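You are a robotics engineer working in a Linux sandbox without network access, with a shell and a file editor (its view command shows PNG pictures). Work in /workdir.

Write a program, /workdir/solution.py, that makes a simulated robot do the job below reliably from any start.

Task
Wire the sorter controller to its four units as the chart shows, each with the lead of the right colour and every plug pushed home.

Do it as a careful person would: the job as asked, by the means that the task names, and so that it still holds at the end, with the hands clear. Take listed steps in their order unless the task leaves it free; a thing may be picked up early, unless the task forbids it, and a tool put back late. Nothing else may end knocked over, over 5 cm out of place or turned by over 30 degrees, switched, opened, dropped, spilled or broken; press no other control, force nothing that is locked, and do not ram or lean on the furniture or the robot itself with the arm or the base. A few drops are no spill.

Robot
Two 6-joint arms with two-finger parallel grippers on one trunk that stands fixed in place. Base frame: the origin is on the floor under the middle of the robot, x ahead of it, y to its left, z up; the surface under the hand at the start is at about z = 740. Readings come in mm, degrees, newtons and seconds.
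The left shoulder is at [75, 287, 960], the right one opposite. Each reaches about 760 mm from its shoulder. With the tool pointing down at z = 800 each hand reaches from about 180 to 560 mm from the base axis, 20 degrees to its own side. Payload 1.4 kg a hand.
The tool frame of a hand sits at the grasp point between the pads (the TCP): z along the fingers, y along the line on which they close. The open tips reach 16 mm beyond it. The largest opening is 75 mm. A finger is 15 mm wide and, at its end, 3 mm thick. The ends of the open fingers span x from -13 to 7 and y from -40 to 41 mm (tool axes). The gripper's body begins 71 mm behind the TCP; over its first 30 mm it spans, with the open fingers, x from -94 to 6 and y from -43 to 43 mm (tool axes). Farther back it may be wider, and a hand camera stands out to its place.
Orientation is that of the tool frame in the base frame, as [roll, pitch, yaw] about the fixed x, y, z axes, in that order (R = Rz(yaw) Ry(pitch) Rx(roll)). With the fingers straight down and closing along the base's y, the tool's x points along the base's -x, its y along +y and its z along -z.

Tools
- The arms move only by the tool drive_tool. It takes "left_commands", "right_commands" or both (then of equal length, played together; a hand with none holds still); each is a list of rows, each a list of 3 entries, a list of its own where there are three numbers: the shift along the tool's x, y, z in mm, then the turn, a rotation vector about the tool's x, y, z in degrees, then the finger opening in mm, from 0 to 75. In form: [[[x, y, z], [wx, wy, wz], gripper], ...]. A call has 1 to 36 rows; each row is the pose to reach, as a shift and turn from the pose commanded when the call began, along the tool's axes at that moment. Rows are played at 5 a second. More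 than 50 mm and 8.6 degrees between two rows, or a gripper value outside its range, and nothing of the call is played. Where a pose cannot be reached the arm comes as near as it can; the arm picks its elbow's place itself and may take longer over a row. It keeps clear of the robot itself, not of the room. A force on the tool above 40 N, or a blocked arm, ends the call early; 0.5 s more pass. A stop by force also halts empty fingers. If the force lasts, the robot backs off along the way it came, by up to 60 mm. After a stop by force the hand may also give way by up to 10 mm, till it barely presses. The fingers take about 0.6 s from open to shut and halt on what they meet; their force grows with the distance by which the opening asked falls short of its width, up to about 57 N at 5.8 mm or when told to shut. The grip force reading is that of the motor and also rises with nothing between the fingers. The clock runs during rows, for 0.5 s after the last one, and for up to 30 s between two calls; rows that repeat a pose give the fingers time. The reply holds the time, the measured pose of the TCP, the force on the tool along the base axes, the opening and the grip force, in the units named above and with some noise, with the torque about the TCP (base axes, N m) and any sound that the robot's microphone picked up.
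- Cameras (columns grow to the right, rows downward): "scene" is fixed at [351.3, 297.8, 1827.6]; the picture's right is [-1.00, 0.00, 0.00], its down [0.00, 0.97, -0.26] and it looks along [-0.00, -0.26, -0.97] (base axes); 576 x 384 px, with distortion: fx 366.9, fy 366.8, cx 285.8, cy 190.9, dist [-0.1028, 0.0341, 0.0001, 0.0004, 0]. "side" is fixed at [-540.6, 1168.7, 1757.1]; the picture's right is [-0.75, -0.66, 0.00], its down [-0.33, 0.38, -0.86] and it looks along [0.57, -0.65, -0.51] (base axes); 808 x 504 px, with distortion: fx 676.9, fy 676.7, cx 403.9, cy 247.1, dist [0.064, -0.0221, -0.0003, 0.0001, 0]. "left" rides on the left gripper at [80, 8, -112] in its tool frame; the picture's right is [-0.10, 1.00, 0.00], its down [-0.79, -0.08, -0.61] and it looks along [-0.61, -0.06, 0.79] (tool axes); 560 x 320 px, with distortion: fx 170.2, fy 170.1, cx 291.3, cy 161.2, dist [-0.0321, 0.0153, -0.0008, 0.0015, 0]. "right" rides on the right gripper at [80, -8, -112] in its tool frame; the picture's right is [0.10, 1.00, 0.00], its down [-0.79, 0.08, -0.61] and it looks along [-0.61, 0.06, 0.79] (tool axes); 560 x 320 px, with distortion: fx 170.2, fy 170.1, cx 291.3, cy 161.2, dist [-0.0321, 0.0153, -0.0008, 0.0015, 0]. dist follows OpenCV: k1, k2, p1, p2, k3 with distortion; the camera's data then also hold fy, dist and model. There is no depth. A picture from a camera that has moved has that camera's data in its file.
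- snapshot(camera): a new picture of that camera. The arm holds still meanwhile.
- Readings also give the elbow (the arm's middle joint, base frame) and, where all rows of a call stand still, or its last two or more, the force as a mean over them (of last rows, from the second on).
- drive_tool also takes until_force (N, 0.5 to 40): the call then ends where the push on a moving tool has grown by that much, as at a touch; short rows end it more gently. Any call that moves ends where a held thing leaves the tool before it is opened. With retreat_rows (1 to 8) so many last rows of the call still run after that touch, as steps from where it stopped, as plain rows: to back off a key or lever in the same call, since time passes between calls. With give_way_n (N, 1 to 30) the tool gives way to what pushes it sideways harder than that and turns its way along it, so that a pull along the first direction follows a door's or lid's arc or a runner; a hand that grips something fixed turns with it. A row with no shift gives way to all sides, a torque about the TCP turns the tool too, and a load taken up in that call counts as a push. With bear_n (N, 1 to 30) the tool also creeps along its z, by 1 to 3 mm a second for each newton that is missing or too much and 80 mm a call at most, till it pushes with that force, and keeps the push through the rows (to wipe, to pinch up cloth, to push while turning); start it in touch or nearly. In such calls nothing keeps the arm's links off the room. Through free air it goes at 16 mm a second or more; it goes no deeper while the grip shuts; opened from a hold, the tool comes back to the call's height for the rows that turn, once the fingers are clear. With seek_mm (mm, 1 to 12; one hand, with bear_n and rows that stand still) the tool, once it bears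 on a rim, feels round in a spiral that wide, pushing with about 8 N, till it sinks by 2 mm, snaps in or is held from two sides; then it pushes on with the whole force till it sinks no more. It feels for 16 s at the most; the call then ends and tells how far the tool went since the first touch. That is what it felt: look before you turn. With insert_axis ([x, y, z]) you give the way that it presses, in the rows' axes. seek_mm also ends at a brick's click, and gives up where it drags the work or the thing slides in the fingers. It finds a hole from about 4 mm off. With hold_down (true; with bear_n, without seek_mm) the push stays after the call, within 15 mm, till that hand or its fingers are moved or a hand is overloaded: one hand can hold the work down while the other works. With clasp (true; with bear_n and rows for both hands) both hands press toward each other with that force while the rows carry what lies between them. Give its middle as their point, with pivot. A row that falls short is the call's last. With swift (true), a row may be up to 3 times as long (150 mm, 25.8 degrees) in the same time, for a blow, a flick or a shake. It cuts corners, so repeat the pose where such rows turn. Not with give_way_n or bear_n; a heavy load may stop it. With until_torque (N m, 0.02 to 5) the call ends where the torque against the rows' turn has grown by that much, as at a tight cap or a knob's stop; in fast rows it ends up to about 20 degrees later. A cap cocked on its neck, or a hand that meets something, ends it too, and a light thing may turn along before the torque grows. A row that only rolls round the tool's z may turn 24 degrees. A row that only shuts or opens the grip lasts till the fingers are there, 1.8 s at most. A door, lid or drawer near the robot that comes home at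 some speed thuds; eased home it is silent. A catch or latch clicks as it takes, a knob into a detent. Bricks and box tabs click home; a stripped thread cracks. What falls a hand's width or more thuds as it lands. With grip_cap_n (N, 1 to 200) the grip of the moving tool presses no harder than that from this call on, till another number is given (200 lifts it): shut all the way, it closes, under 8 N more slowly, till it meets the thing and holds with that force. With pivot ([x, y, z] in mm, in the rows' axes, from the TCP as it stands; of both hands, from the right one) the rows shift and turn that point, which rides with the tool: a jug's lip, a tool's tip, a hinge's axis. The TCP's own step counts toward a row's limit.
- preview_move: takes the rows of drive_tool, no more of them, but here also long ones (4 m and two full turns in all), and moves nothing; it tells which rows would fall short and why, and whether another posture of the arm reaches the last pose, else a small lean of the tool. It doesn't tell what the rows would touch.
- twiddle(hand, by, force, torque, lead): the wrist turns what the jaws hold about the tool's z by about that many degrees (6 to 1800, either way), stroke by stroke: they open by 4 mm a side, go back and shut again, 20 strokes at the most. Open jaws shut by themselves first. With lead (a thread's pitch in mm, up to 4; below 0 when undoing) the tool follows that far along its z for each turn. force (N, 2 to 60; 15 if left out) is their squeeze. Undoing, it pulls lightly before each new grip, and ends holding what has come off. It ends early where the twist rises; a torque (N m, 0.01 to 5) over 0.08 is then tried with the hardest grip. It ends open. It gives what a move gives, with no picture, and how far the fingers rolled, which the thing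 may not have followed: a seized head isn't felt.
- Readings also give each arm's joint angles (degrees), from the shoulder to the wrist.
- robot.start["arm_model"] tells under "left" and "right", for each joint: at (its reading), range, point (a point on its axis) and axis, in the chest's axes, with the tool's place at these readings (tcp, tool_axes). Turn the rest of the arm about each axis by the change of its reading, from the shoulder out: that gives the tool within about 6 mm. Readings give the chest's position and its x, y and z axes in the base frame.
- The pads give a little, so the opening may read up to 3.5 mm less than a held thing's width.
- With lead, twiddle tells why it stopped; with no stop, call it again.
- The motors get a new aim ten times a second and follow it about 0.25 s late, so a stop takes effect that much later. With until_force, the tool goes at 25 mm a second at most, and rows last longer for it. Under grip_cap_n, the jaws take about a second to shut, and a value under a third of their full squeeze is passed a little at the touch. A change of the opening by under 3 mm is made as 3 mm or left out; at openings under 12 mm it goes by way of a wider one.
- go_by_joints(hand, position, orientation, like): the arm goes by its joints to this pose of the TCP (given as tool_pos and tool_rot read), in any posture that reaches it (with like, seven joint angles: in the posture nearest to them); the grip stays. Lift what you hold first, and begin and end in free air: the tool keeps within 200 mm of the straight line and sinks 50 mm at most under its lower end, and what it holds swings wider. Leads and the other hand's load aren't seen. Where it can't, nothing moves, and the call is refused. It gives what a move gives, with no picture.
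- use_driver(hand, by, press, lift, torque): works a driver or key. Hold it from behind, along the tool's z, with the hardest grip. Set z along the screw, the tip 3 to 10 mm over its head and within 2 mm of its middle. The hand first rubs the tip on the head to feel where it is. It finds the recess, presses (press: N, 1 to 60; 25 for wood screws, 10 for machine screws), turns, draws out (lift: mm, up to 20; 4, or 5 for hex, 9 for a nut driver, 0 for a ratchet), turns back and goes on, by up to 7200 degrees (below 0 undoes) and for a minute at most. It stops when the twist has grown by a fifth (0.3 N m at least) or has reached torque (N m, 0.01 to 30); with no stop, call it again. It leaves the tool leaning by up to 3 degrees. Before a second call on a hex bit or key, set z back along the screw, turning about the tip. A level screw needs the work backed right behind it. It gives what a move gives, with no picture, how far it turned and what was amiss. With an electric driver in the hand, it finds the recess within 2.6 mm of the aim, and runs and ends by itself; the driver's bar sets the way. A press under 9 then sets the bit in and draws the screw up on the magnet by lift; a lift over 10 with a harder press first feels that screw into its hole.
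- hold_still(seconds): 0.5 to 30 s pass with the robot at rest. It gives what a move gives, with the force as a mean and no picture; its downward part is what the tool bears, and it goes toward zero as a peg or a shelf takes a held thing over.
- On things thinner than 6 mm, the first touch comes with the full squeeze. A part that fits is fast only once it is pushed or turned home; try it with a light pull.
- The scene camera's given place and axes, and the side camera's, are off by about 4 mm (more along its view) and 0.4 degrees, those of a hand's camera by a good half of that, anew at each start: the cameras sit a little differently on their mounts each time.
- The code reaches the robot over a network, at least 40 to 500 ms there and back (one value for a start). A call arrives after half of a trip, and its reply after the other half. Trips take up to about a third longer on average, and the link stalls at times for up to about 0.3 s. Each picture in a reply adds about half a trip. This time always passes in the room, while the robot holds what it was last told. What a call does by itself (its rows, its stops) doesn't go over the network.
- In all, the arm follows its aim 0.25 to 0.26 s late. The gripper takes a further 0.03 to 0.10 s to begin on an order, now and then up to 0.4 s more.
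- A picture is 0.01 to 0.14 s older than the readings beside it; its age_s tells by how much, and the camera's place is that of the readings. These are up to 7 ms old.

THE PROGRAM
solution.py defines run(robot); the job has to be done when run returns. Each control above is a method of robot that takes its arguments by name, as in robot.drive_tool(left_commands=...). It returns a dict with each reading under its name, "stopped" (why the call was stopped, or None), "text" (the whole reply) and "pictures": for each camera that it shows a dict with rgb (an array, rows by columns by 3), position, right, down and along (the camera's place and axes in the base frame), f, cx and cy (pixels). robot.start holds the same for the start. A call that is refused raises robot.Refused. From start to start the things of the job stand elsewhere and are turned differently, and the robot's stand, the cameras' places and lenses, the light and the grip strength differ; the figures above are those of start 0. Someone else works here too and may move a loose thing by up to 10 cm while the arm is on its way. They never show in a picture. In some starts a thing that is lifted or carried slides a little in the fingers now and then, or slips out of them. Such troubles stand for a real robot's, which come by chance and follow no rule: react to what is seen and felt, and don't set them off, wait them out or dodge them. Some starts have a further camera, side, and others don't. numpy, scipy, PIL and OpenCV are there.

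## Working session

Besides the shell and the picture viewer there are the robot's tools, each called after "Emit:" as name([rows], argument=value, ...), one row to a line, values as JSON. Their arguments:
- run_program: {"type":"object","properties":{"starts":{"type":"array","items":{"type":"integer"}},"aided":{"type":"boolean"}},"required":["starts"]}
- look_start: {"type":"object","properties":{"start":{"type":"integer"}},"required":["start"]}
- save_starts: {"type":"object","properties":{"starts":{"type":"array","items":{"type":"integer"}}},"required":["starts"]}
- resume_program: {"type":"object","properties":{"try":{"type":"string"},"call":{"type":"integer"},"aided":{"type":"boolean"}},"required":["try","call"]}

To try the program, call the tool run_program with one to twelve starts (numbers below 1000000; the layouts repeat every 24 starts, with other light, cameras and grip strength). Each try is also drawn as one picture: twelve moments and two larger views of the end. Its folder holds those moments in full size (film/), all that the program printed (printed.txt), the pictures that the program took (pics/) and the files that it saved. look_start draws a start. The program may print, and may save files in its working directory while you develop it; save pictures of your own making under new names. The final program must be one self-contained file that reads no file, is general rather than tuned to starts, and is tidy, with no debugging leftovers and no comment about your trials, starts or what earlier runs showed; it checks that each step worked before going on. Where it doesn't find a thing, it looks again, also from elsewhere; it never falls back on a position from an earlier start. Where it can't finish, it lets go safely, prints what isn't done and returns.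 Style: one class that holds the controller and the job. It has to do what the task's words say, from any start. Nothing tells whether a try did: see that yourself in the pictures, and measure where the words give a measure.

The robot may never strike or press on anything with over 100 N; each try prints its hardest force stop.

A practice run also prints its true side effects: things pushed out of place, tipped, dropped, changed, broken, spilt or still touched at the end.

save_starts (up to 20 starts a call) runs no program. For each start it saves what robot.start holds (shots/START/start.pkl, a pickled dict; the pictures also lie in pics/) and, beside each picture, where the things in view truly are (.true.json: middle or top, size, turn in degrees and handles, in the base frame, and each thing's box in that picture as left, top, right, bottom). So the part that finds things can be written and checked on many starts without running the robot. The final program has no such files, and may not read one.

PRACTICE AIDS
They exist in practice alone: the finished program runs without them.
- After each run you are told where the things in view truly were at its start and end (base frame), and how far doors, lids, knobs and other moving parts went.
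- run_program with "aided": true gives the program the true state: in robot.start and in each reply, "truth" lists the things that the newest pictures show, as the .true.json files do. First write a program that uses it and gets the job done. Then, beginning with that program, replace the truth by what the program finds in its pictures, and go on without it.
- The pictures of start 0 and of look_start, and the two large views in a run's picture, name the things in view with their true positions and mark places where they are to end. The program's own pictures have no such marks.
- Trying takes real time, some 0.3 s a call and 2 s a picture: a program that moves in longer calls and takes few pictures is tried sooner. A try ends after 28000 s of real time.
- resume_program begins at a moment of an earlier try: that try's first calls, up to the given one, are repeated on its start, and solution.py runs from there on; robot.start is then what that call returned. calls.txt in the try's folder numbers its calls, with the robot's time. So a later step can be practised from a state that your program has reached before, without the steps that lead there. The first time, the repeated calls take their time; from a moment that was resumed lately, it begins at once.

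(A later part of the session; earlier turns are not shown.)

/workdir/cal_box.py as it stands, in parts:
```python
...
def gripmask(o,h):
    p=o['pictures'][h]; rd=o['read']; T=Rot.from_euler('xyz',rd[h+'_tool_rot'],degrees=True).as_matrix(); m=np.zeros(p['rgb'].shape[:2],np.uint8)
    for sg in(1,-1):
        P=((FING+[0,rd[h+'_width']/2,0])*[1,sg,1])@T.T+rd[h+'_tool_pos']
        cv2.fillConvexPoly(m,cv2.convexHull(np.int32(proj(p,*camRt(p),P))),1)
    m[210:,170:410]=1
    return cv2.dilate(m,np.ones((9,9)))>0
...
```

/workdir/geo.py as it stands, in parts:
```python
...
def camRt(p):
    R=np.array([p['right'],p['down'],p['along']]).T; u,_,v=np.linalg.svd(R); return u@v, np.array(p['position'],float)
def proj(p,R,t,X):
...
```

View /workdir/v/a.png

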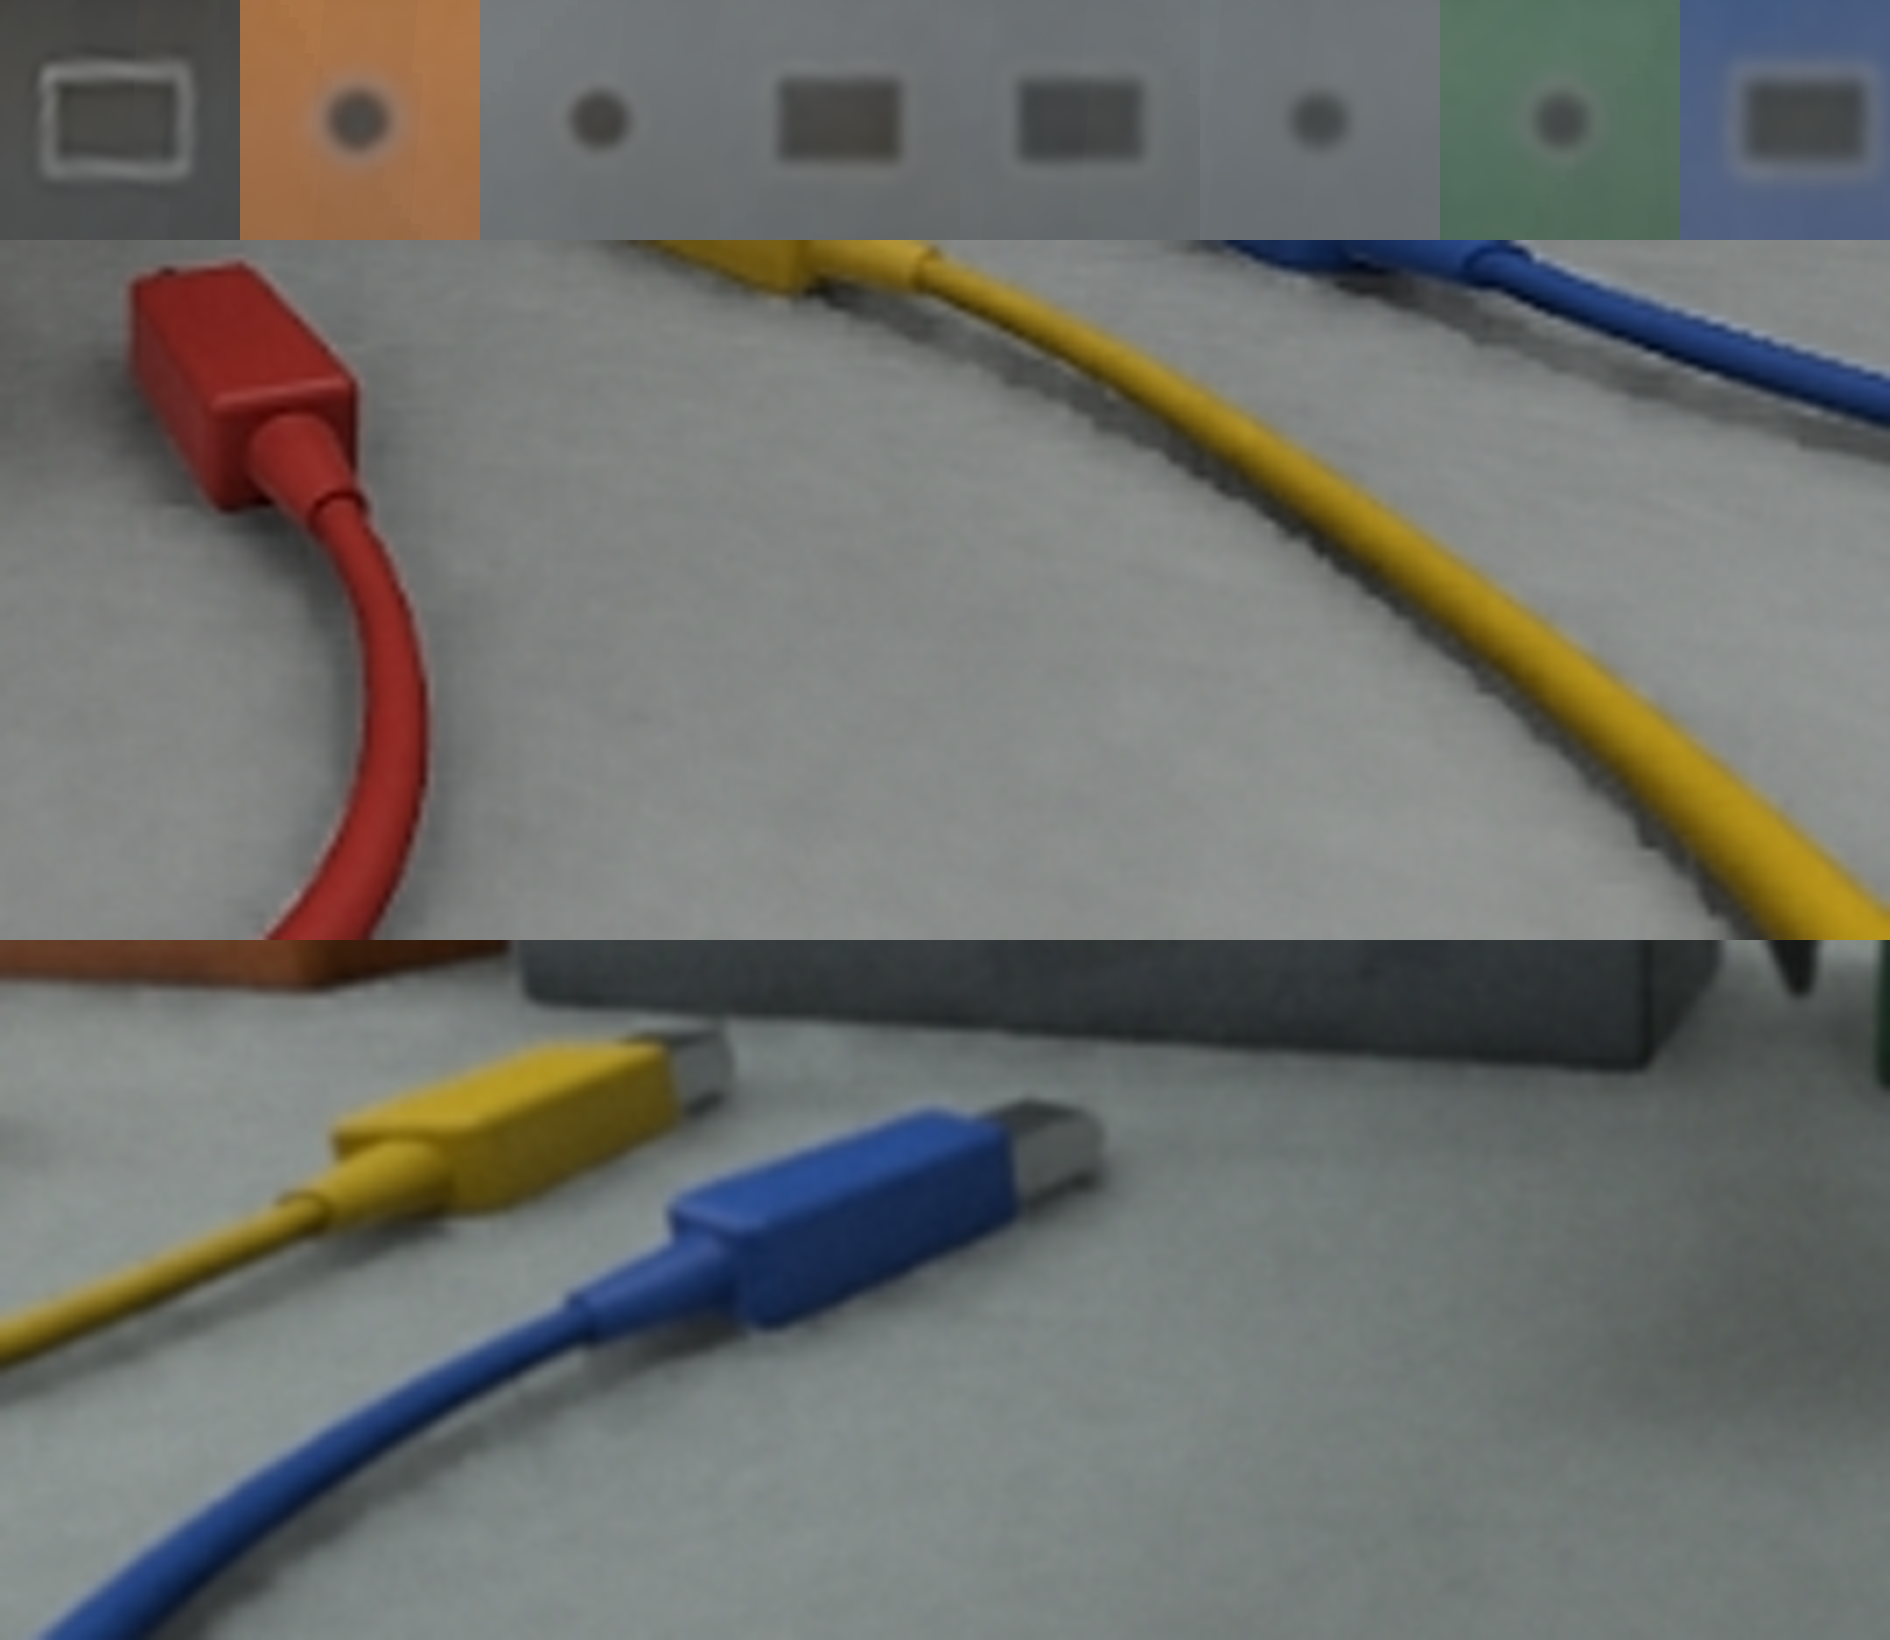

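```bash
cd /workdir; mkdir -p src; cat > src/00_head.py <<'E'
"""Wires the sorter controller to its four units as the wiring chart shows.

Units are millimetres and degrees; poses are 4 x 4 matrices. The world is the frame of
the row of boxes: its origin lies on the bench under the middle of the controller's
front, x points into the boxes, y to the left and z up. The arms' readings are several
degrees off, so every hand picture is matched to the row and corrects them.
"""
from types import SimpleNamespace

import cv2
import numpy as np
from scipy.linalg import expm
from scipy.spatial.transform import Rotation


class SorterWiring:
    """The controller of both arms and the wiring job."""

    HANDS = ("left", "right")
    CHART = {"white": ("A", "BELT"), "yellow": ("B", "SENSOR"),
             "blue": ("C", "COUNTER"), "red": ("D", "GATES")}
    BENCH_Z = 740.0

    # Boxes: middle along the row, width, depth, height, colour.
    BOXES = ((290.0, 75.6, 57.6, 73.4, "black"), (185.0, 75.6, 57.6, 73.4, "orange"),
             (0.0, 215.8, 65.5, 77.4, "grey"), (-185.0, 75.6, 57.6, 73.4, "green"),
             (-290.0, 75.6, 57.6, 73.4, "blue"))
    SOCKETS = {"SENSOR": 290.0, "GATES": 185.0, "A": 75.0, "B": 25.0,
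               "C": -25.0, "D": -75.0, "BELT": -185.0, "COUNTER": -290.0}
    SOCKET_Z = 37.8
    HUES = {"red": (2, 13), "orange": (24, 11), "yellow": (47, 14),
            "green": (140, 35), "blue": (220, 22)}

    # A plug's frame lies in the middle of its body's front, with x along its pin.
    BODY = np.array([28.0, 16.0, 14.0])
    PIN = {"white": 10.0, "red": 10.0, "yellow": 13.0, "blue": 13.0}
    ROUND = ("white", "red")

    # Corners of a finger in the tool frame, y counted from its pad.
    FINGER = np.array([(7, 0, 16), (7, 2.5, 16), (-6, 0, 15), (-6, 2.5, 15), (6, 7, -11),
                       (6, 24, -48), (6, 24, -66), (6, 0, -66), (-46, 0, -27),
                       (-46, 8, -27), (-80, 0, -66), (-80, 24, -66)], float)
    FINGER_OUTLINE = (((7.0, 2.3, 14.0), (6.5, 6.6, -10.0)), ((6.0, 8.0, -13.0), (6.0, 22.0, -44.0)),
                      ((-8.0, 0.0, 13.0), (-44.0, 0.0, -25.0)), ((7.0, 0.6, 16.0), (7.0, 1.4, 16.0)))
    FINGERTIP = np.array([7.0, 0.0, 16.0])
    TILT = 38.0

    def __init__(self, robot):
        self.robot = robot
        self.reading = robot.start
        self.row = np.eye(4)
        self.arms = {hand: self.new_arm(hand) for hand in self.HANDS}

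E
cat > src/10_geo.py <<'E'
    # ------------------------------------------------------------------ geometry

    @staticmethod
    def pose(position=(0, 0, 0), yaw=0.0, pitch=0.0, roll=0.0):
        """A pose from a position and angles; a positive pitch raises the x axis."""
        matrix = np.eye(4)
        matrix[:3, :3] = Rotation.from_euler("xyz", [roll, -pitch, yaw], degrees=True).as_matrix()
        matrix[:3, 3] = position
        return matrix

    @staticmethod
    def angles(pose):
        """Yaw, pitch and roll of a pose."""
        roll, pitch, yaw = Rotation.from_matrix(pose[:3, :3]).as_euler("xyz", degrees=True)
        return np.array([yaw, -pitch, roll])

    @staticmethod
    def apply(pose, points):
        return np.asarray(points, float) @ pose[:3, :3].T + pose[:3, 3]

    @staticmethod
    def screw(twist):
        """The motion of a twist: three turns in radians, then three shifts."""
        a, b, c, x, y, z = twist
        return expm(np.array([[0, -c, b, x], [c, 0, -a, y], [-b, a, 0, z], [0, 0, 0, 0]], float))

    @staticmethod
    def unit(vectors):
        return vectors / (np.linalg.norm(vectors, axis=-1, keepdims=True) + 1e-9)

    @staticmethod
    def grid(*axes):
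        return np.stack(np.meshgrid(*axes, indexing="ij"), -1).reshape(-1, len(axes))

    def hand_pose(self, tip, yaw=0.0, tilt=None, roll=0.0):
        """The tool pose that has the fingertips at a point, leaning forward by the tilt."""
        level = self.pose(tip, yaw, 0, roll)
        lean = self.pose(pitch=self.TILT if tilt is None else tilt)
        return level @ lean @ np.diag([-1.0, 1, -1, 1]) @ self.pose(-self.FINGERTIP)

    def row_solids(self):
        return [(np.array([0, y - width / 2, 0]), np.array([depth, y + width / 2, height]))
                for y, width, depth, height, _ in self.BOXES]

    def body_solid(self):
        return self.BODY * [-1, -0.5, -0.5], self.BODY * [0, 0.5, 0.5]

    @staticmethod
    def behind(solids, eye, points, inset=2.0):
        """Which points are hidden from the eye by any of the solids."""
        sight = eye - points + 1e-9
        hidden = np.zeros(len(points), bool)
        for low, high in solids:
            one, other = (low + inset - points) / sight, (high - inset - points) / sight
            enter, leave = np.minimum(one, other).max(1), np.maximum(one, other).min(1)
            hidden |= (enter < leave) & (leave > 0) & (enter < 1)
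        return hidden

E
cat > src/20_arm.py <<'E'
    # ------------------------------------------------------------------ arm model

    def new_arm(self, hand):
        """An arm's geometry and the estimate of how far its readings are off.

        The error's terms are six joint offsets, the sag of two joints, a shift of
        the arm's foot, and a turn and a shift that hold near the last picture only.
        """
        model = self.robot.start["arm_model"][hand]
        chest = np.array(self.robot.start["chest position"], float)
        joints = [i for i, (low, high) in enumerate(model["range"]) if high > low]
        home = np.eye(4)
        home[:3, :3] = Rotation.from_matrix(np.array(model["tool_axes"]).T).as_matrix()
        home[:3, 3] = chest + model["tcp"]
        spread = np.r_[np.radians([1.0, 2, 2, 3, 3, 3, 1.5, 1]), 10, 10, 3, np.zeros(6)]
        return SimpleNamespace(
            joints=joints, home=home, at=np.array(model["at"])[joints],
            limits=np.array(model["range"])[joints], points=np.array(model["point"])[joints] + chest,
            axes=self.unit(np.array(model["axis"])[joints]), error=np.zeros(17),
            doubt=np.diag(spread ** 2), last_seen=np.zeros(3), mount=np.zeros(3),
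            commanded=self.read_pose(hand), opening=min(75.0, self.reading[hand + "_width"]))

    def read_pose(self, hand):
        """The tool's pose in the base frame as the motors read it."""
        roll, pitch, yaw = self.reading[hand + "_tool_rot"]
        return self.pose(self.reading[hand + "_tool_pos"], yaw, -pitch, roll)

    def read_joints(self, hand):
        return np.array(self.reading[hand + "_joint angles"], float)[self.arms[hand].joints]

    def chain(self, hand, joints):
        """Tool pose, joint axes and points on them, in the base frame."""
        arm = self.arms[hand]
        turns = Rotation.from_rotvec(arm.axes * (joints - arm.at)[:, None], degrees=True).as_matrix()
        moved, axes, points = np.eye(4), [], []
        for axis, point, turn in zip(arm.axes, arm.points, turns):
            axes.append(moved[:3, :3] @ axis)
            points.append(self.apply(moved, point))
            step = np.eye(4)
            step[:3, :3], step[:3, 3] = turn, point - turn @ point
            moved = moved @ step
        return moved @ arm.home, np.array(axes), np.array(points)

    def solve_joints(self, hand, target):
        """Joint angles for a base-frame tool pose, and by how much they miss it."""
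        limits = self.arms[hand].limits
        joints = np.array([0.0, 30, 110, 0, 90, 0])
        for _ in range(25):
            tool, axes, points = self.chain(hand, joints)
            turn = Rotation.from_matrix(target[:3, :3] @ tool[:3, :3].T).as_rotvec()
            miss = np.r_[200 * turn, target[:3, 3] - tool[:3, 3]]
            if np.linalg.norm(miss) < 0.1:
                break
            slope = np.c_[200 * axes, np.cross(axes, tool[:3, 3] - points)].T
            step = np.degrees(np.linalg.solve(slope.T @ slope + 50 * np.eye(6), slope.T @ miss))
            step /= max(1.0, np.abs(step).max() / 25)
            joints = np.clip(joints + step, limits[:, 0], limits[:, 1])
        return joints, np.linalg.norm(miss)

    def error_terms(self, hand, joints):
        """The world twist that each term of the arm's error causes."""
        tool, axes, points = self.chain(hand, joints)
        to_world = np.linalg.inv(self.row)
        axes, points = axes @ to_world[:3, :3].T, self.apply(to_world, points)
        tcp = self.apply(to_world, tool[:3, 3])
        offsets = np.c_[axes, np.cross(points, axes)]
        load = np.sum(np.cross(points[4] - points, [0, 0, -1]) * axes, 1) / 400
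        shifts = np.c_[np.zeros((3, 3)), np.eye(3)]
        turns = np.c_[np.eye(3), np.cross(tcp, np.eye(3))]
        return np.vstack([offsets, (offsets * load[:, None])[1:3], shifts, turns, shifts]).T

    def correction(self, hand, joints):
        """What turns a base-frame pose as read into the true pose in the world."""
        twist = self.error_terms(hand, joints) @ self.arms[hand].error
        return self.screw(twist) @ np.linalg.inv(self.row)

    def tool(self, hand):
        """The true pose of the tool."""
        return self.correction(hand, self.read_joints(hand)) @ self.read_pose(hand)

    def as_read(self, hand, target):
        """The pose that the motors read when the tool truly has the target pose."""
        aim = self.row @ target
        for _ in range(2):
            aim = np.linalg.inv(self.correction(hand, self.solve_joints(hand, aim)[0])) @ target
        return aim

E
cat > src/30_motion.py <<'E'
    # ------------------------------------------------------------------ motion

    def rows_through(self, hand, aims, step):
        """Base-frame poses, one for each row, from the commanded pose through the aims."""
        poses = [self.arms[hand].commanded]
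        for aim in aims:
            start = poses[-1]
            shift = aim[:3, 3] - start[:3, 3]
            turn = Rotation.from_matrix(start[:3, :3].T @ aim[:3, :3]).as_rotvec(degrees=True)
            count = int(max(1, np.ceil(np.linalg.norm(shift) / step),
                            np.ceil(np.linalg.norm(turn) / min(7.0, step / 3 + 1))))
            for share in np.arange(1, count + 1) / count:
                between = start.copy()
                between[:3, :3] = start[:3, :3] @ Rotation.from_rotvec(share * turn, degrees=True).as_matrix()
                between[:3, 3] += share * shift
                poses.append(between)
        return poses[1:]

    def play(self, hand, poses, **options):
        """Drives through base-frame poses; tells whether nothing stopped the arm."""
        arm = self.arms[hand]
        for first in range(0, len(poses), 36):
            part = poses[first:first + 36]
            steps = [np.linalg.inv(arm.commanded) @ pose for pose in part]
            rows = [[step[:3, 3].tolist(), Rotation.from_matrix(step[:3, :3]).as_rotvec(degrees=True).tolist(),
                     float(arm.opening)] for step in steps]
            self.reading = self.robot.drive_tool(**{hand + "_commands": rows}, **options)
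            arm.commanded = part[-1]
            if self.reading["stopped"] or "bear_n" in options:
                arm.commanded = self.read_pose(hand)
                return not self.reading["stopped"]
        return True

    def move(self, hand, *targets, step=25.0, **options):
        """Takes the tool through world poses along straight lines."""
        poses = self.rows_through(hand, [self.as_read(hand, target) for target in targets], step)
        return self.play(hand, poses + poses[-1:], **options)

    def nudge(self, hand, target, step=6.0, **options):
        """Moves on by what the tool still lacks to a world pose, so that friction cancels."""
        now, aim = self.read_pose(hand), self.as_read(hand, target)
        goal = self.arms[hand].commanded.copy()
        goal[:3, :3] = aim[:3, :3] @ now[:3, :3].T @ goal[:3, :3]
        goal[:3, 3] += aim[:3, 3] - now[:3, 3]
        poses = self.rows_through(hand, [goal], step)
        return self.play(hand, poses + poses[-1:], **options)

    def set_fingers(self, hand, opening, **options):
        arm = self.arms[hand]
        arm.opening = opening
        self.play(hand, [arm.commanded] * 3, **options)
        return self.reading[hand + "_width"]

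E
cat > src/40_view.py <<'E'
    # ------------------------------------------------------------------ pictures

    def take(self, camera):
        """A new picture; its pose is the camera's in the base frame as given."""
        picture = self.robot.snapshot(camera=camera)["pictures"][camera]
        pose = np.eye(4)
        axes = np.array([picture["right"], picture["down"], picture["along"]], float).T
        pose[:3, :3], pose[:3, 3] = Rotation.from_matrix(axes).as_matrix(), picture["position"]
        rgb = np.asarray(picture["rgb"], np.float32) / 255
        return SimpleNamespace(
            pose=pose, rgb=rgb, tone=cv2.GaussianBlur(np.sqrt(rgb), (0, 0), 0.5),
            focus=np.array([picture["f"], picture.get("fy", picture["f"])]),
            centre=np.array([picture["cx"], picture["cy"]]),
            dist=np.array(picture.get("dist", np.zeros(5)), float),
            free=np.ones(rgb.shape[:2], np.float32), colours={})

    @staticmethod
    def project(view, points):
        """Pixels of points in the camera's frame; those far out of view go to -1000."""
        depth = np.maximum(points[..., 2], 1e-3)
        x, y = points[..., 0] / depth, points[..., 1] / depth
        k1, k2, p1, p2, k3 = view.dist
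        r = np.minimum(x * x + y * y, 1e3)
        scale = 1 + r * (k1 + r * (k2 + r * k3))
        bent = np.stack([x * scale + 2 * p1 * x * y + p2 * (r + 2 * x * x),
                         y * scale + p1 * (r + 2 * y * y) + 2 * p2 * x * y], -1)
        seen = (points[..., 2] > 5) & (r < 2.5 * np.sum((view.centre / view.focus) ** 2))
        return np.where(seen[..., None], bent * view.focus + view.centre, -1000.0)

    def pixels(self, view, points):
        return self.project(view, self.apply(np.linalg.inv(view.pose), points))

    def on_plane(self, view, pixels, height):
        """Where the rays through pixels meet a level plane, and how far away that is."""
        matrix = np.array([[view.focus[0], 0, view.centre[0]], [0, view.focus[1], view.centre[1]], [0, 0, 1]])
        flat = cv2.undistortPoints(np.float32(pixels).reshape(-1, 1, 2), matrix, view.dist).reshape(-1, 2)
        rays = np.c_[flat, np.ones(len(flat))] @ view.pose[:3, :3].T
        depth = (height - view.pose[2, 3]) / np.minimum(rays[:, 2], -0.02)
        return view.pose[:3, 3] + rays * depth[:, None], depth

    @staticmethod
    def sample(image, pixels, method=cv2.INTER_LINEAR):
        """The image's values at a list or a table of pixels; zero outside."""
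        table = np.float32(pixels if pixels.ndim == 3 else pixels[:, None])
        if not table.size:
            return np.zeros(pixels.shape[:-1] + image.shape[2:], np.float32)
        values = cv2.remap(image, table[..., 0], table[..., 1], method)
        return values if pixels.ndim == 3 else values[:, 0]

    @staticmethod
    def paint(image, pixels, value):
        """Fills the convex hull of the pixels."""
        pixels = pixels[pixels[:, 0] > -999]
        if len(pixels) > 2:
            cv2.fillConvexPoly(image, cv2.convexHull(np.int32(np.round(pixels * 8))), value, cv2.LINE_8, 3)

    def paint_solid(self, view, image, solid, value):
        self.paint(image, self.pixels(view, self.grid(*np.linspace(*solid, 5).T)), value)

    def sort_colours(self, view, bench):
        """Maps of how well each pixel fits each colour, given the bench's pixels."""
        plain = np.median(view.rgb[bench], axis=0)
        balanced = cv2.GaussianBlur(view.rgb / plain, (0, 0), 0.6).astype(np.float32)
        hue, saturation, value = cv2.split(cv2.cvtColor(balanced, cv2.COLOR_RGB2HSV))
        vivid = np.clip((saturation - 0.25) / 0.2, 0, 1) * np.clip((value - 0.08) / 0.1, 0, 1)
        for name, (middle, width) in self.HUES.items():
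            view.colours[name] = vivid * np.clip((width - np.abs((hue - middle + 180) % 360 - 180)) / 4, 0, 1)
        grey = balanced.mean(2)
        pale = np.clip((0.25 - saturation) / 0.1, 0, 1)
        ground = np.where(bench & (pale > 0.5) & (grey > 0.45), grey, 1.0)
        ground = cv2.medianBlur(np.uint8(np.clip(ground * 120, 0, 255)), 61).astype(np.float32) / 120
        view.colours["white"] = pale * np.clip((grey / ground - 1.06) / 0.12, 0, 1)
        view.colours["black"] = (1 - vivid) * np.clip((0.55 - value) / 0.2, 0, 1)
        view.colours["grey"] = (1 - vivid) * np.clip((0.95 - value) / 0.15, 0, 1)

    # ------------------------------------------------------------------ fitting outlines

    def solid_edges(self, solid, radius, eye, spacing):
        """Points, directions and weights along the visible edges of a rounded box."""
        low, high = solid[0] + radius, solid[1] - radius
        found = []
        for axis, one, other in ((0, 1, 2), (1, 0, 2), (2, 0, 1)):
            count = max(3, int((high[axis] - low[axis]) / spacing))
            share, side_a, side_b = self.grid((np.arange(count) + 1) / (count + 1), (-1, 1), (-1, 1)).T
            along, face_a, face_b = np.eye(3)[axis], np.outer(side_a, np.eye(3)[one]), np.outer(side_b, np.eye(3)[other])
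            points = (low + high) / 2 + (high - low) / 2 * (face_a + face_b + np.outer(2 * share - 1, along))
            sight = self.unit(eye - points)
            facing = np.sort([np.sum(sight * face_a, 1), np.sum(sight * face_b, 1)], axis=0)
            rim = self.unit(np.cross(sight, along))
            rim *= np.sign(np.sum(rim * (face_a + face_b), 1))[:, None]
            outline = facing[0] < 0.04
            points += radius * np.where(outline[:, None], rim, self.unit(face_a + face_b))
            shown = (facing[1] > 0.1) & (outline | (facing[0] > 0.15))
            found.append(np.c_[points, np.tile(along, (len(points), 1)), np.where(outline, 1.0, 0.4)][shown])
        return np.vstack(found)

    def row_edges(self, eye, reach):
        solids = self.row_solids()
        edges = np.vstack([self.solid_edges(solid, 3.2, eye, 6.0) for solid in solids])
        if reach < 2.6:
            turn = np.arange(8) * np.pi / 4
            ring = np.c_[0 * turn, 2.7 * np.cos(turn), 2.7 * np.sin(turn), 0 * turn, -np.sin(turn), np.cos(turn)]
            slot = [(0, y, z, 0, 1, 0) for y in (-3.7, 0, 3.7) for z in (-4, 4)]
            slot += [(0, y, z, 0, 0, 1) for y in (-6.1, 6.1) for z in (-2, 0, 2)]
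            for colour, names in self.CHART.items():
                shape = ring if colour in self.ROUND else np.array(slot)
                for name in names:
                    placed = shape + (0, self.SOCKETS[name], self.SOCKET_Z, 0, 0, 0)
                    edges = np.vstack([edges, np.c_[placed, np.ones(len(shape))]])
        return edges[~self.behind(solids, eye, edges[:, :3])]

    def plug_edges(self, eye, reach):
        return self.solid_edges(self.body_solid(), 1.2, eye, 1.5)

    def find_edges(self, view, pixels, normals, reach):
        """Offset and strength of the best edge along each pixel's normal."""
        offsets = np.arange(-reach - 1, reach + 1.01, 0.25)
        line = pixels[:, None] + offsets[:, None] * normals[:, None]
        aside = normals[:, None, ::-1] * (-1, 1)
        profile = sum(self.sample(view.tone, line + k * aside, cv2.INTER_CUBIC) for k in (-1, 0, 1)) / 3
        slope, offsets = np.linalg.norm(profile[:, 4:] - profile[:, :-4], axis=2), offsets[3:-3]
        before, middle, after = slope[:, :-2], slope[:, 1:-1], slope[:, 2:]
        merit = np.where((middle >= after) & (middle > before), middle * np.exp(-0.7 * (offsets / reach) ** 2), 0)
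        best = np.arange(len(merit)), merit.argmax(1)
        bend = np.minimum(before[best] - 2 * middle[best] + after[best], -1e-9)
        fine = np.clip(0.125 * (before[best] - after[best]) / bend, -0.25, 0.25)
        return offsets[best[1]] + fine, np.where(merit[best] > 0, middle[best], 0)

    def fit(self, view, edges_of, placed, prior, reaches, free=None):
        """Refines a thing's pose in the camera's frame until its edges match the picture.

        The prior is the covariance of a twist in the thing's own frame. The result holds
        that twist, the new pose, the information gained and the share of edges that agree.
        """
        free = view.free if free is None else free
        twist, gained, agree, count = np.zeros(6), np.zeros((6, 6)), 0.0, 0
        stiffness = np.linalg.inv(prior)
        for reach in reaches:
            pose = placed @ self.screw(twist)
            edges = edges_of(np.linalg.inv(pose)[:3, 3], reach)
            pixels = self.project(view, self.apply(pose, edges[:, :3]))
            shown = self.sample(free, pixels) > 0.99
            edges, pixels, count = edges[shown], pixels[shown], int(shown.sum())
            if count < 6:
                break
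            points = edges[:, :3]
            along = self.unit(self.project(view, self.apply(pose, points + 0.1 * edges[:, 3:6])) - pixels)
            normals = along[:, ::-1] * (-1, 1)
            offsets, strength = self.find_edges(view, pixels, normals, reach)
            weights = edges[:, 6] * np.clip((strength - 0.015) / 0.06, 0, 1)
            motions = [1e-4 * np.cross(axis, points) for axis in np.eye(3)] + list(1e-4 * np.eye(3))
            slope = np.stack([np.sum((self.project(view, self.apply(pose, points + motion)) - pixels) * normals, 1)
                              for motion in motions], 1) / 1e-4
            step = np.zeros(6)
            for _ in range(8):
                trust = weights / (1 + ((slope @ step - offsets) / (reach / 4)) ** 2) / (reach / 2) ** 2
                gained = slope.T @ (slope * trust[:, None])
                step = np.linalg.solve(gained + stiffness, slope.T @ (trust * offsets) - stiffness @ twist)
            twist = twist + step
            close = (np.abs(slope @ step - offsets) < 0.7) & (strength > 0.025)
            agree = np.sum(close * edges[:, 6]) / np.sum(edges[:, 6])
        return SimpleNamespace(twist=twist, pose=placed @ self.screw(twist), gained=gained, agree=agree, count=count)

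    # ------------------------------------------------------------------ finding the row

    def row_scores(self, view, candidates):
        """How well the boxes' colours are met for each camera pose among the candidates."""
        eye, solids = np.mean([pose[:3, 3] for pose in candidates], axis=0), self.row_solids()
        inverse = np.linalg.inv(np.array(candidates))
        scores = np.zeros(len(candidates))
        for (low, high), box in zip(solids, self.BOXES):
            share = self.grid(*[np.linspace(0, 1, 4)] * 3)
            points = low + (high - low) * share[np.any((share == 0) | (share == 1), axis=1)]
            points = points[~self.behind(solids, eye, points)]
            pixels = self.project(view, points @ inverse[:, :3, :3].transpose(0, 2, 1) + inverse[:, None, :3, 3])
            match = np.where(view.free > 0, view.colours[box[4]], 0.4).astype(np.float32)
            weight = 1.0 if box[4] in self.HUES else 0.4
            if len(points):
                scores += weight * self.sample(cv2.GaussianBlur(match, (0, 0), 1.0), pixels).mean(1)
        return scores

    def find_row(self, camera):
        """Places the row of boxes in the base frame from a fixed camera's picture."""
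        view = self.take(camera)
        bench = np.zeros(view.free.shape, np.uint8)
        self.paint_solid(view, bench, (np.array([380, -450, self.BENCH_Z]), np.array([650, 450, self.BENCH_Z])), 1)
        self.sort_colours(view, bench > 0)
        best = np.array([500.0, 0, 0])
        for span, step in (((160, 240, 12), (10, 10, 4)), ((12, 12, 3), (3, 3, 1))):
            options = best + self.grid(*[np.arange(-a, a + 0.1, b) for a, b in zip(span, step)])
            scores = self.row_scores(view, [np.linalg.inv(self.pose((x, y, self.BENCH_Z), yaw)) @ view.pose
                                            for x, y, yaw in options])
            best = options[scores.argmax()]
        row = self.pose((best[0], best[1], self.BENCH_Z), best[2])
        prior = np.diag([1e-4, 1e-4, 0.02, 6, 6, 0.01]) ** 2
        found = self.fit(view, self.row_edges, np.linalg.inv(view.pose) @ row, prior, (3, 3, 3))
        return view.pose @ found.pose, scores.max()

    def finger_edges(self, width):
        edges = []
        for side in (1, -1):
            for ends in self.FINGER_OUTLINE:
                ends = (np.array(ends) + (0, width / 2, 0)) * (1, side, 1)
                edges += [np.r_[point, self.unit(ends[1] - ends[0]), 1.0] for point in np.linspace(*ends, 8)]
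        return np.array(edges)

    def hand_view(self, hand):
        """A hand camera's picture with its place on the tool and the gripper masked out."""
        view = self.take(hand)
        view.on_tool = self.pose(self.arms[hand].mount) @ np.linalg.inv(self.read_pose(hand)) @ view.pose
        view.pose = self.tool(hand) @ view.on_tool
        to_camera = np.linalg.inv(view.on_tool)
        half = self.reading[hand + "_width"] / 2
        parts = [(self.FINGER + (0, half, 0)) * (1, side, 1) for side in (1, -1)]
        parts.append(self.grid((-90, 10), (-50, 50), (-130, -100, -58)))
        for part in parts:
            self.paint(view.free, self.project(view, self.apply(to_camera, part)), 0.0)
        view.unblocked = view.free.copy()
        view.free = cv2.erode(view.free, np.ones((7, 7)), borderValue=0.0)
        return view

    def calibrate_mount(self, hand):
        """Finds from the fingers' outline how the camera sits on the hand."""
        view = self.hand_view(hand)
        edges = self.finger_edges(self.reading[hand + "_width"])
        prior = np.diag([1e-4, 1e-4, 1e-4, 2, 2, 2]) ** 2
        found = self.fit(view, lambda eye, reach: edges, np.linalg.inv(view.on_tool), prior,
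                         (7, 5, 3, 2, 1.5), np.ones_like(view.free))
        if found.agree > 0.5:
            self.arms[hand].mount = self.arms[hand].mount - found.twist[3:]
        return found.agree > 0.5

    def bench_mask(self, view):
        bench = np.zeros(view.free.shape, np.uint8)
        for y in range(-600, 600, 50):
            self.paint_solid(view, bench, (np.array([-200, y, 0]), np.array([90, y + 50, 0])), 1)
        for solid in self.row_solids():
            self.paint_solid(view, bench, solid, 0)
        return (bench > 0) & (view.free > 0)

    def look(self, hand):
        """A hand picture, matched to the row; the match also corrects the arm's readings."""
        arm, view = self.arms[hand], self.hand_view(hand)
        self.sort_colours(view, self.bench_mask(view))
        tcp = self.tool(hand)[:3, 3]
        kept = np.exp(-np.linalg.norm(tcp - arm.last_seen) / 100 - 0.05)
        fading = np.r_[np.ones(11), np.full(6, kept)]
        fresh = np.r_[np.zeros(11), np.radians([0.35] * 3), [1.0] * 3] ** 2 * (1 - kept ** 2)
        arm.error, arm.last_seen = arm.error * fading, tcp
        arm.doubt = arm.doubt * np.outer(fading, fading) + np.diag(fresh)
        terms = self.error_terms(hand, self.read_joints(hand))
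        prior = terms @ arm.doubt @ terms.T
        guess = self.tool(hand) @ view.on_tool
        found = self.fit(view, self.row_edges, np.linalg.inv(guess), prior, (6, 4, 3, 2, 1.5))
        if found.agree < 0.6:
            found = max(found, self.search_row(view, guess, tcp, prior), key=lambda fit: fit.agree)
        view.placed = found.agree > 0.5 and found.count > 40
        if view.placed:
            gain = arm.doubt @ terms.T @ np.linalg.inv(prior)
            left = np.linalg.inv(np.linalg.inv(prior) + found.gained)
            arm.doubt = arm.doubt - gain @ (prior - left) @ gain.T
            for _ in range(3):
                gap = np.linalg.inv(self.tool(hand) @ view.on_tool @ found.pose)
                arm.error = arm.error + gain @ np.r_[Rotation.from_matrix(gap[:3, :3]).as_rotvec(), gap[:3, 3]]
        view.pose, view.match = self.tool(hand) @ view.on_tool, found
        return view

    def search_row(self, view, guess, tcp, prior):
        """Matches the row from scratch by trying turns of the hand about its wrist."""
        wrist = (guess[:3, 3] + tcp) / 2 + (0, 0, 60)
        turns = self.grid(*[np.arange(-8, 8.1, 1.0)] * 3)
        candidates = [self.pose(wrist, *turn) @ self.pose(-wrist) @ guess for turn in turns]
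        best = candidates[self.row_scores(view, candidates).argmax()]
        swing = np.c_[np.eye(3), np.cross(wrist, np.eye(3))].T
        loose = prior + swing @ swing.T * 0.03 ** 2 + np.diag([0, 0, 0, 5, 5, 5]) ** 2
        return self.fit(view, self.row_edges, np.linalg.inv(best), loose, (8, 6, 4, 3, 2, 1.5))

E
cat > dev.py <<'E'
"""offline helpers: assemble the class, replay saved pictures"""
import glob, pickle, types, numpy as np, cv2, os
np.set_printoptions(precision=2,suppress=True,linewidth=200)
def source(parts=None):
    return ''.join(open(f).read() for f in sorted(glob.glob('/workdir/src/*.py')))
def load():
    m=types.ModuleType('sol'); exec(compile(source(),'/workdir/v/asm.py','exec'),m.__dict__); open('/workdir/v/asm.py','w').write(source()); return m
class Fake:
    def __init__(s,start): s.start=start; s.next=None
    def snapshot(s,camera): return s.next
def draw(J,view,edges,pose,im,k,col=(0,255,0)):
    e=edges(np.linalg.inv(pose)[:3,3],1.5); uv=J.project(view,J.apply(pose,e[:,:3]))
    for a in uv:
        if a[0]>-999: cv2.circle(im,tuple(np.int32(((a+.5)*k-.5)*8)),7,col,-1,cv2.LINE_AA,3)
def big(view,k): return cv2.resize(np.uint8(255*view.rgb[...,::-1]**.8),None,fx=k,fy=k,interpolation=cv2.INTER_CUBIC)
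E
cat > t_row.py <<'E'
from dev import *
import time
m=load()
for s in range(24):
    st=pickle.load(open(f'shots/{s}/start.pkl','rb')); r=Fake(st); J=m.SorterWiring(r); r.next=st; o=[]
    t=time.time()
    for c in('scene','side'):
        row,sc=J.find_row(c); o+=[row[:3,3],J.angles(row)[:1],round(sc,2)]
    for h in J.HANDS:
        ok=J.calibrate_mount(h); o+=[ok,J.arms[h].mount]
    print(s,*o,round(time.time()-t,1))
E
python3 t_row.py
```

```text
0 [491.17 -52.45 740.  ] [0.36] 2.1 [460.09 -49.09 740.  ] [-0.47] 1.33 True [0.58 1.72 2.35] True [0.93 4.57 3.13] 0.8
1 [538.69 114.51 740.  ] [0.03] 1.83 [538.44  99.68 740.  ] [0.17] 1.49 True [0.06 0.16 5.68] True [-0.63 -0.83  4.33] 0.8
2 [ 535.81 -100.59  740.  ] [-0.16] 1.66 [528.75 -92.95 740.  ] [-2.1] 1.7 True [1.46 1.36 2.11] True [-3.16 -1.09  2.05] 0.8
3 [487.29   5.09 740.  ] [-0.11] 1.77 [484.77  12.21 740.  ] [1.79] 1.58 True [0.25 0.34 0.55] True [0.04 0.65 5.03] 0.8
4 [472.48 -28.84 740.  ] [0.11] 1.54 [480.21 -43.81 740.  ] [0.35] 1.8 True [-0.99  0.06  2.21] True [-1.63  1.39  2.66] 0.8
5 [531.52  15.42 740.  ] [0.38] 1.87 [543.98  -2.21 740.  ] [-0.04] 2.11 True [3.48 0.35 1.7 ] True [-1.3   1.04  3.9 ] 0.8
6 [539.74  45.46 740.  ] [-0.47] 1.27 [550.26  56.57 740.  ] [-0.41] 2.22 True [-0.71 -2.28  6.8 ] True [-1.87 -0.68  5.37] 0.7
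7 [489.3   -1.14 740.  ] [-0.28] 1.69 [487.48  -3.57 740.  ] [0.05] 1.96 True [-1.3   1.46  1.66] True [-3.06  0.69  4.  ] 0.8
8 [487.37  48.12 740.  ] [0.31] 1.59 [481.37  64.38 740.  ] [0.41] 2.0 True [-0.21  2.99  1.43] True [-2.49 -0.85  2.93] 0.7
9 [490.36   4.72 740.  ] [0.09] 1.69 [490.11  -2.68 740.  ] [0.23] 2.0 True [1.12 3.69 5.87] True [-0.73 -0.63  4.68] 0.7
10 [478.76   9.19 740.  ] [0.03] 1.83 [497.82  13.1  740.  ] [0.25] 2.02 True [-0.37 -0.18  5.32] True [-0.2  -0.95  2.81] 0.8
11 [474.34  62.54 740.  ] [-0.29] 1.69 [491.53  61.89 740.  ] [-0.06] 1.74 True [-1.96  0.79  3.7 ] True [-2.59  1.43  5.42] 0.8
12 [525.28   8.54 740.  ] [-0.18] 1.56 [530.26   6.43 740.  ] [0.01] 2.11 True [-1.77  0.06  4.38] True [2.13 1.01 0.61] 0.8
13 [474.62  10.92 740.  ] [0.08] 1.44 [479.86   0.57 740.  ] [-0.22] 1.46 True [ 2.42 -1.37  3.83] True [-1.27  2.9   3.99] 0.7
14 [466.45   8.02 740.  ] [0.02] 1.71 [484.65   5.8  740.  ] [0.06] 1.75 True [-4.15 -0.58  4.36] True [ 1.2  -1.04  1.84] 0.7
15 [480.51   8.26 740.  ] [0.04] 1.75 [492.91  20.72 740.  ] [2.22] 2.0 True [-1.24  1.5   3.55] True [ 1.25 -1.91  2.33] 0.8
16 [540.45  55.97 740.  ] [0.22] 1.92 [538.49  25.04 740.  ] [0.28] 2.16 True [-0.5   0.89  5.29] True [0.94 2.34 2.84] 0.8
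17 [497.52  97.28 740.  ] [2.25] 1.55 [497.37 133.7  740.  ] [0.17] 2.05 False [0. 0. 0.] True [-3.78 -0.37  5.89] 0.8
18 [483.68 -61.8  740.  ] [0.54] 1.76 [489.63 -47.64 740.  ] [0.34] 1.11 True [-4.6  -2.37  4.69] True [-2.69  0.65  1.09] 0.8
19 [533.73 -54.41 740.  ] [1.12] 1.82 [533.77 -40.4  740.  ] [-0.25] 2.03 True [2.92 0.04 2.15] True [-1.28  1.28  5.48] 0.8
20 [542.86   6.31 740.  ] [0.3] 1.67 [538.82  -2.25 740.  ] [-0.13] 2.04 True [-0.2  -0.81  0.73] True [0.11 2.93 3.61] 0.8
21 [545.34 -49.35 740.  ] [-0.05] 1.75 [533.58 -44.34 740.  ] [-0.81] 2.0 True [-0.93 -0.88  1.95] True [1.44 0.11 0.83] 0.8
22 [554.36   5.32 740.  ] [-2.09] 1.52 [543.98   7.04 740.  ] [0.05] 1.91 True [-1.83 -1.22  4.96] True [ 0.1  -1.65  5.07] 0.8
23 [476.54  10.23 740.  ] [0.43] 1.57 [503.9    9.15 740.  ] [-0.8] 1.81 True [0.88 3.87 5.13] True [-0.85  1.35  4.76] 0.8
```

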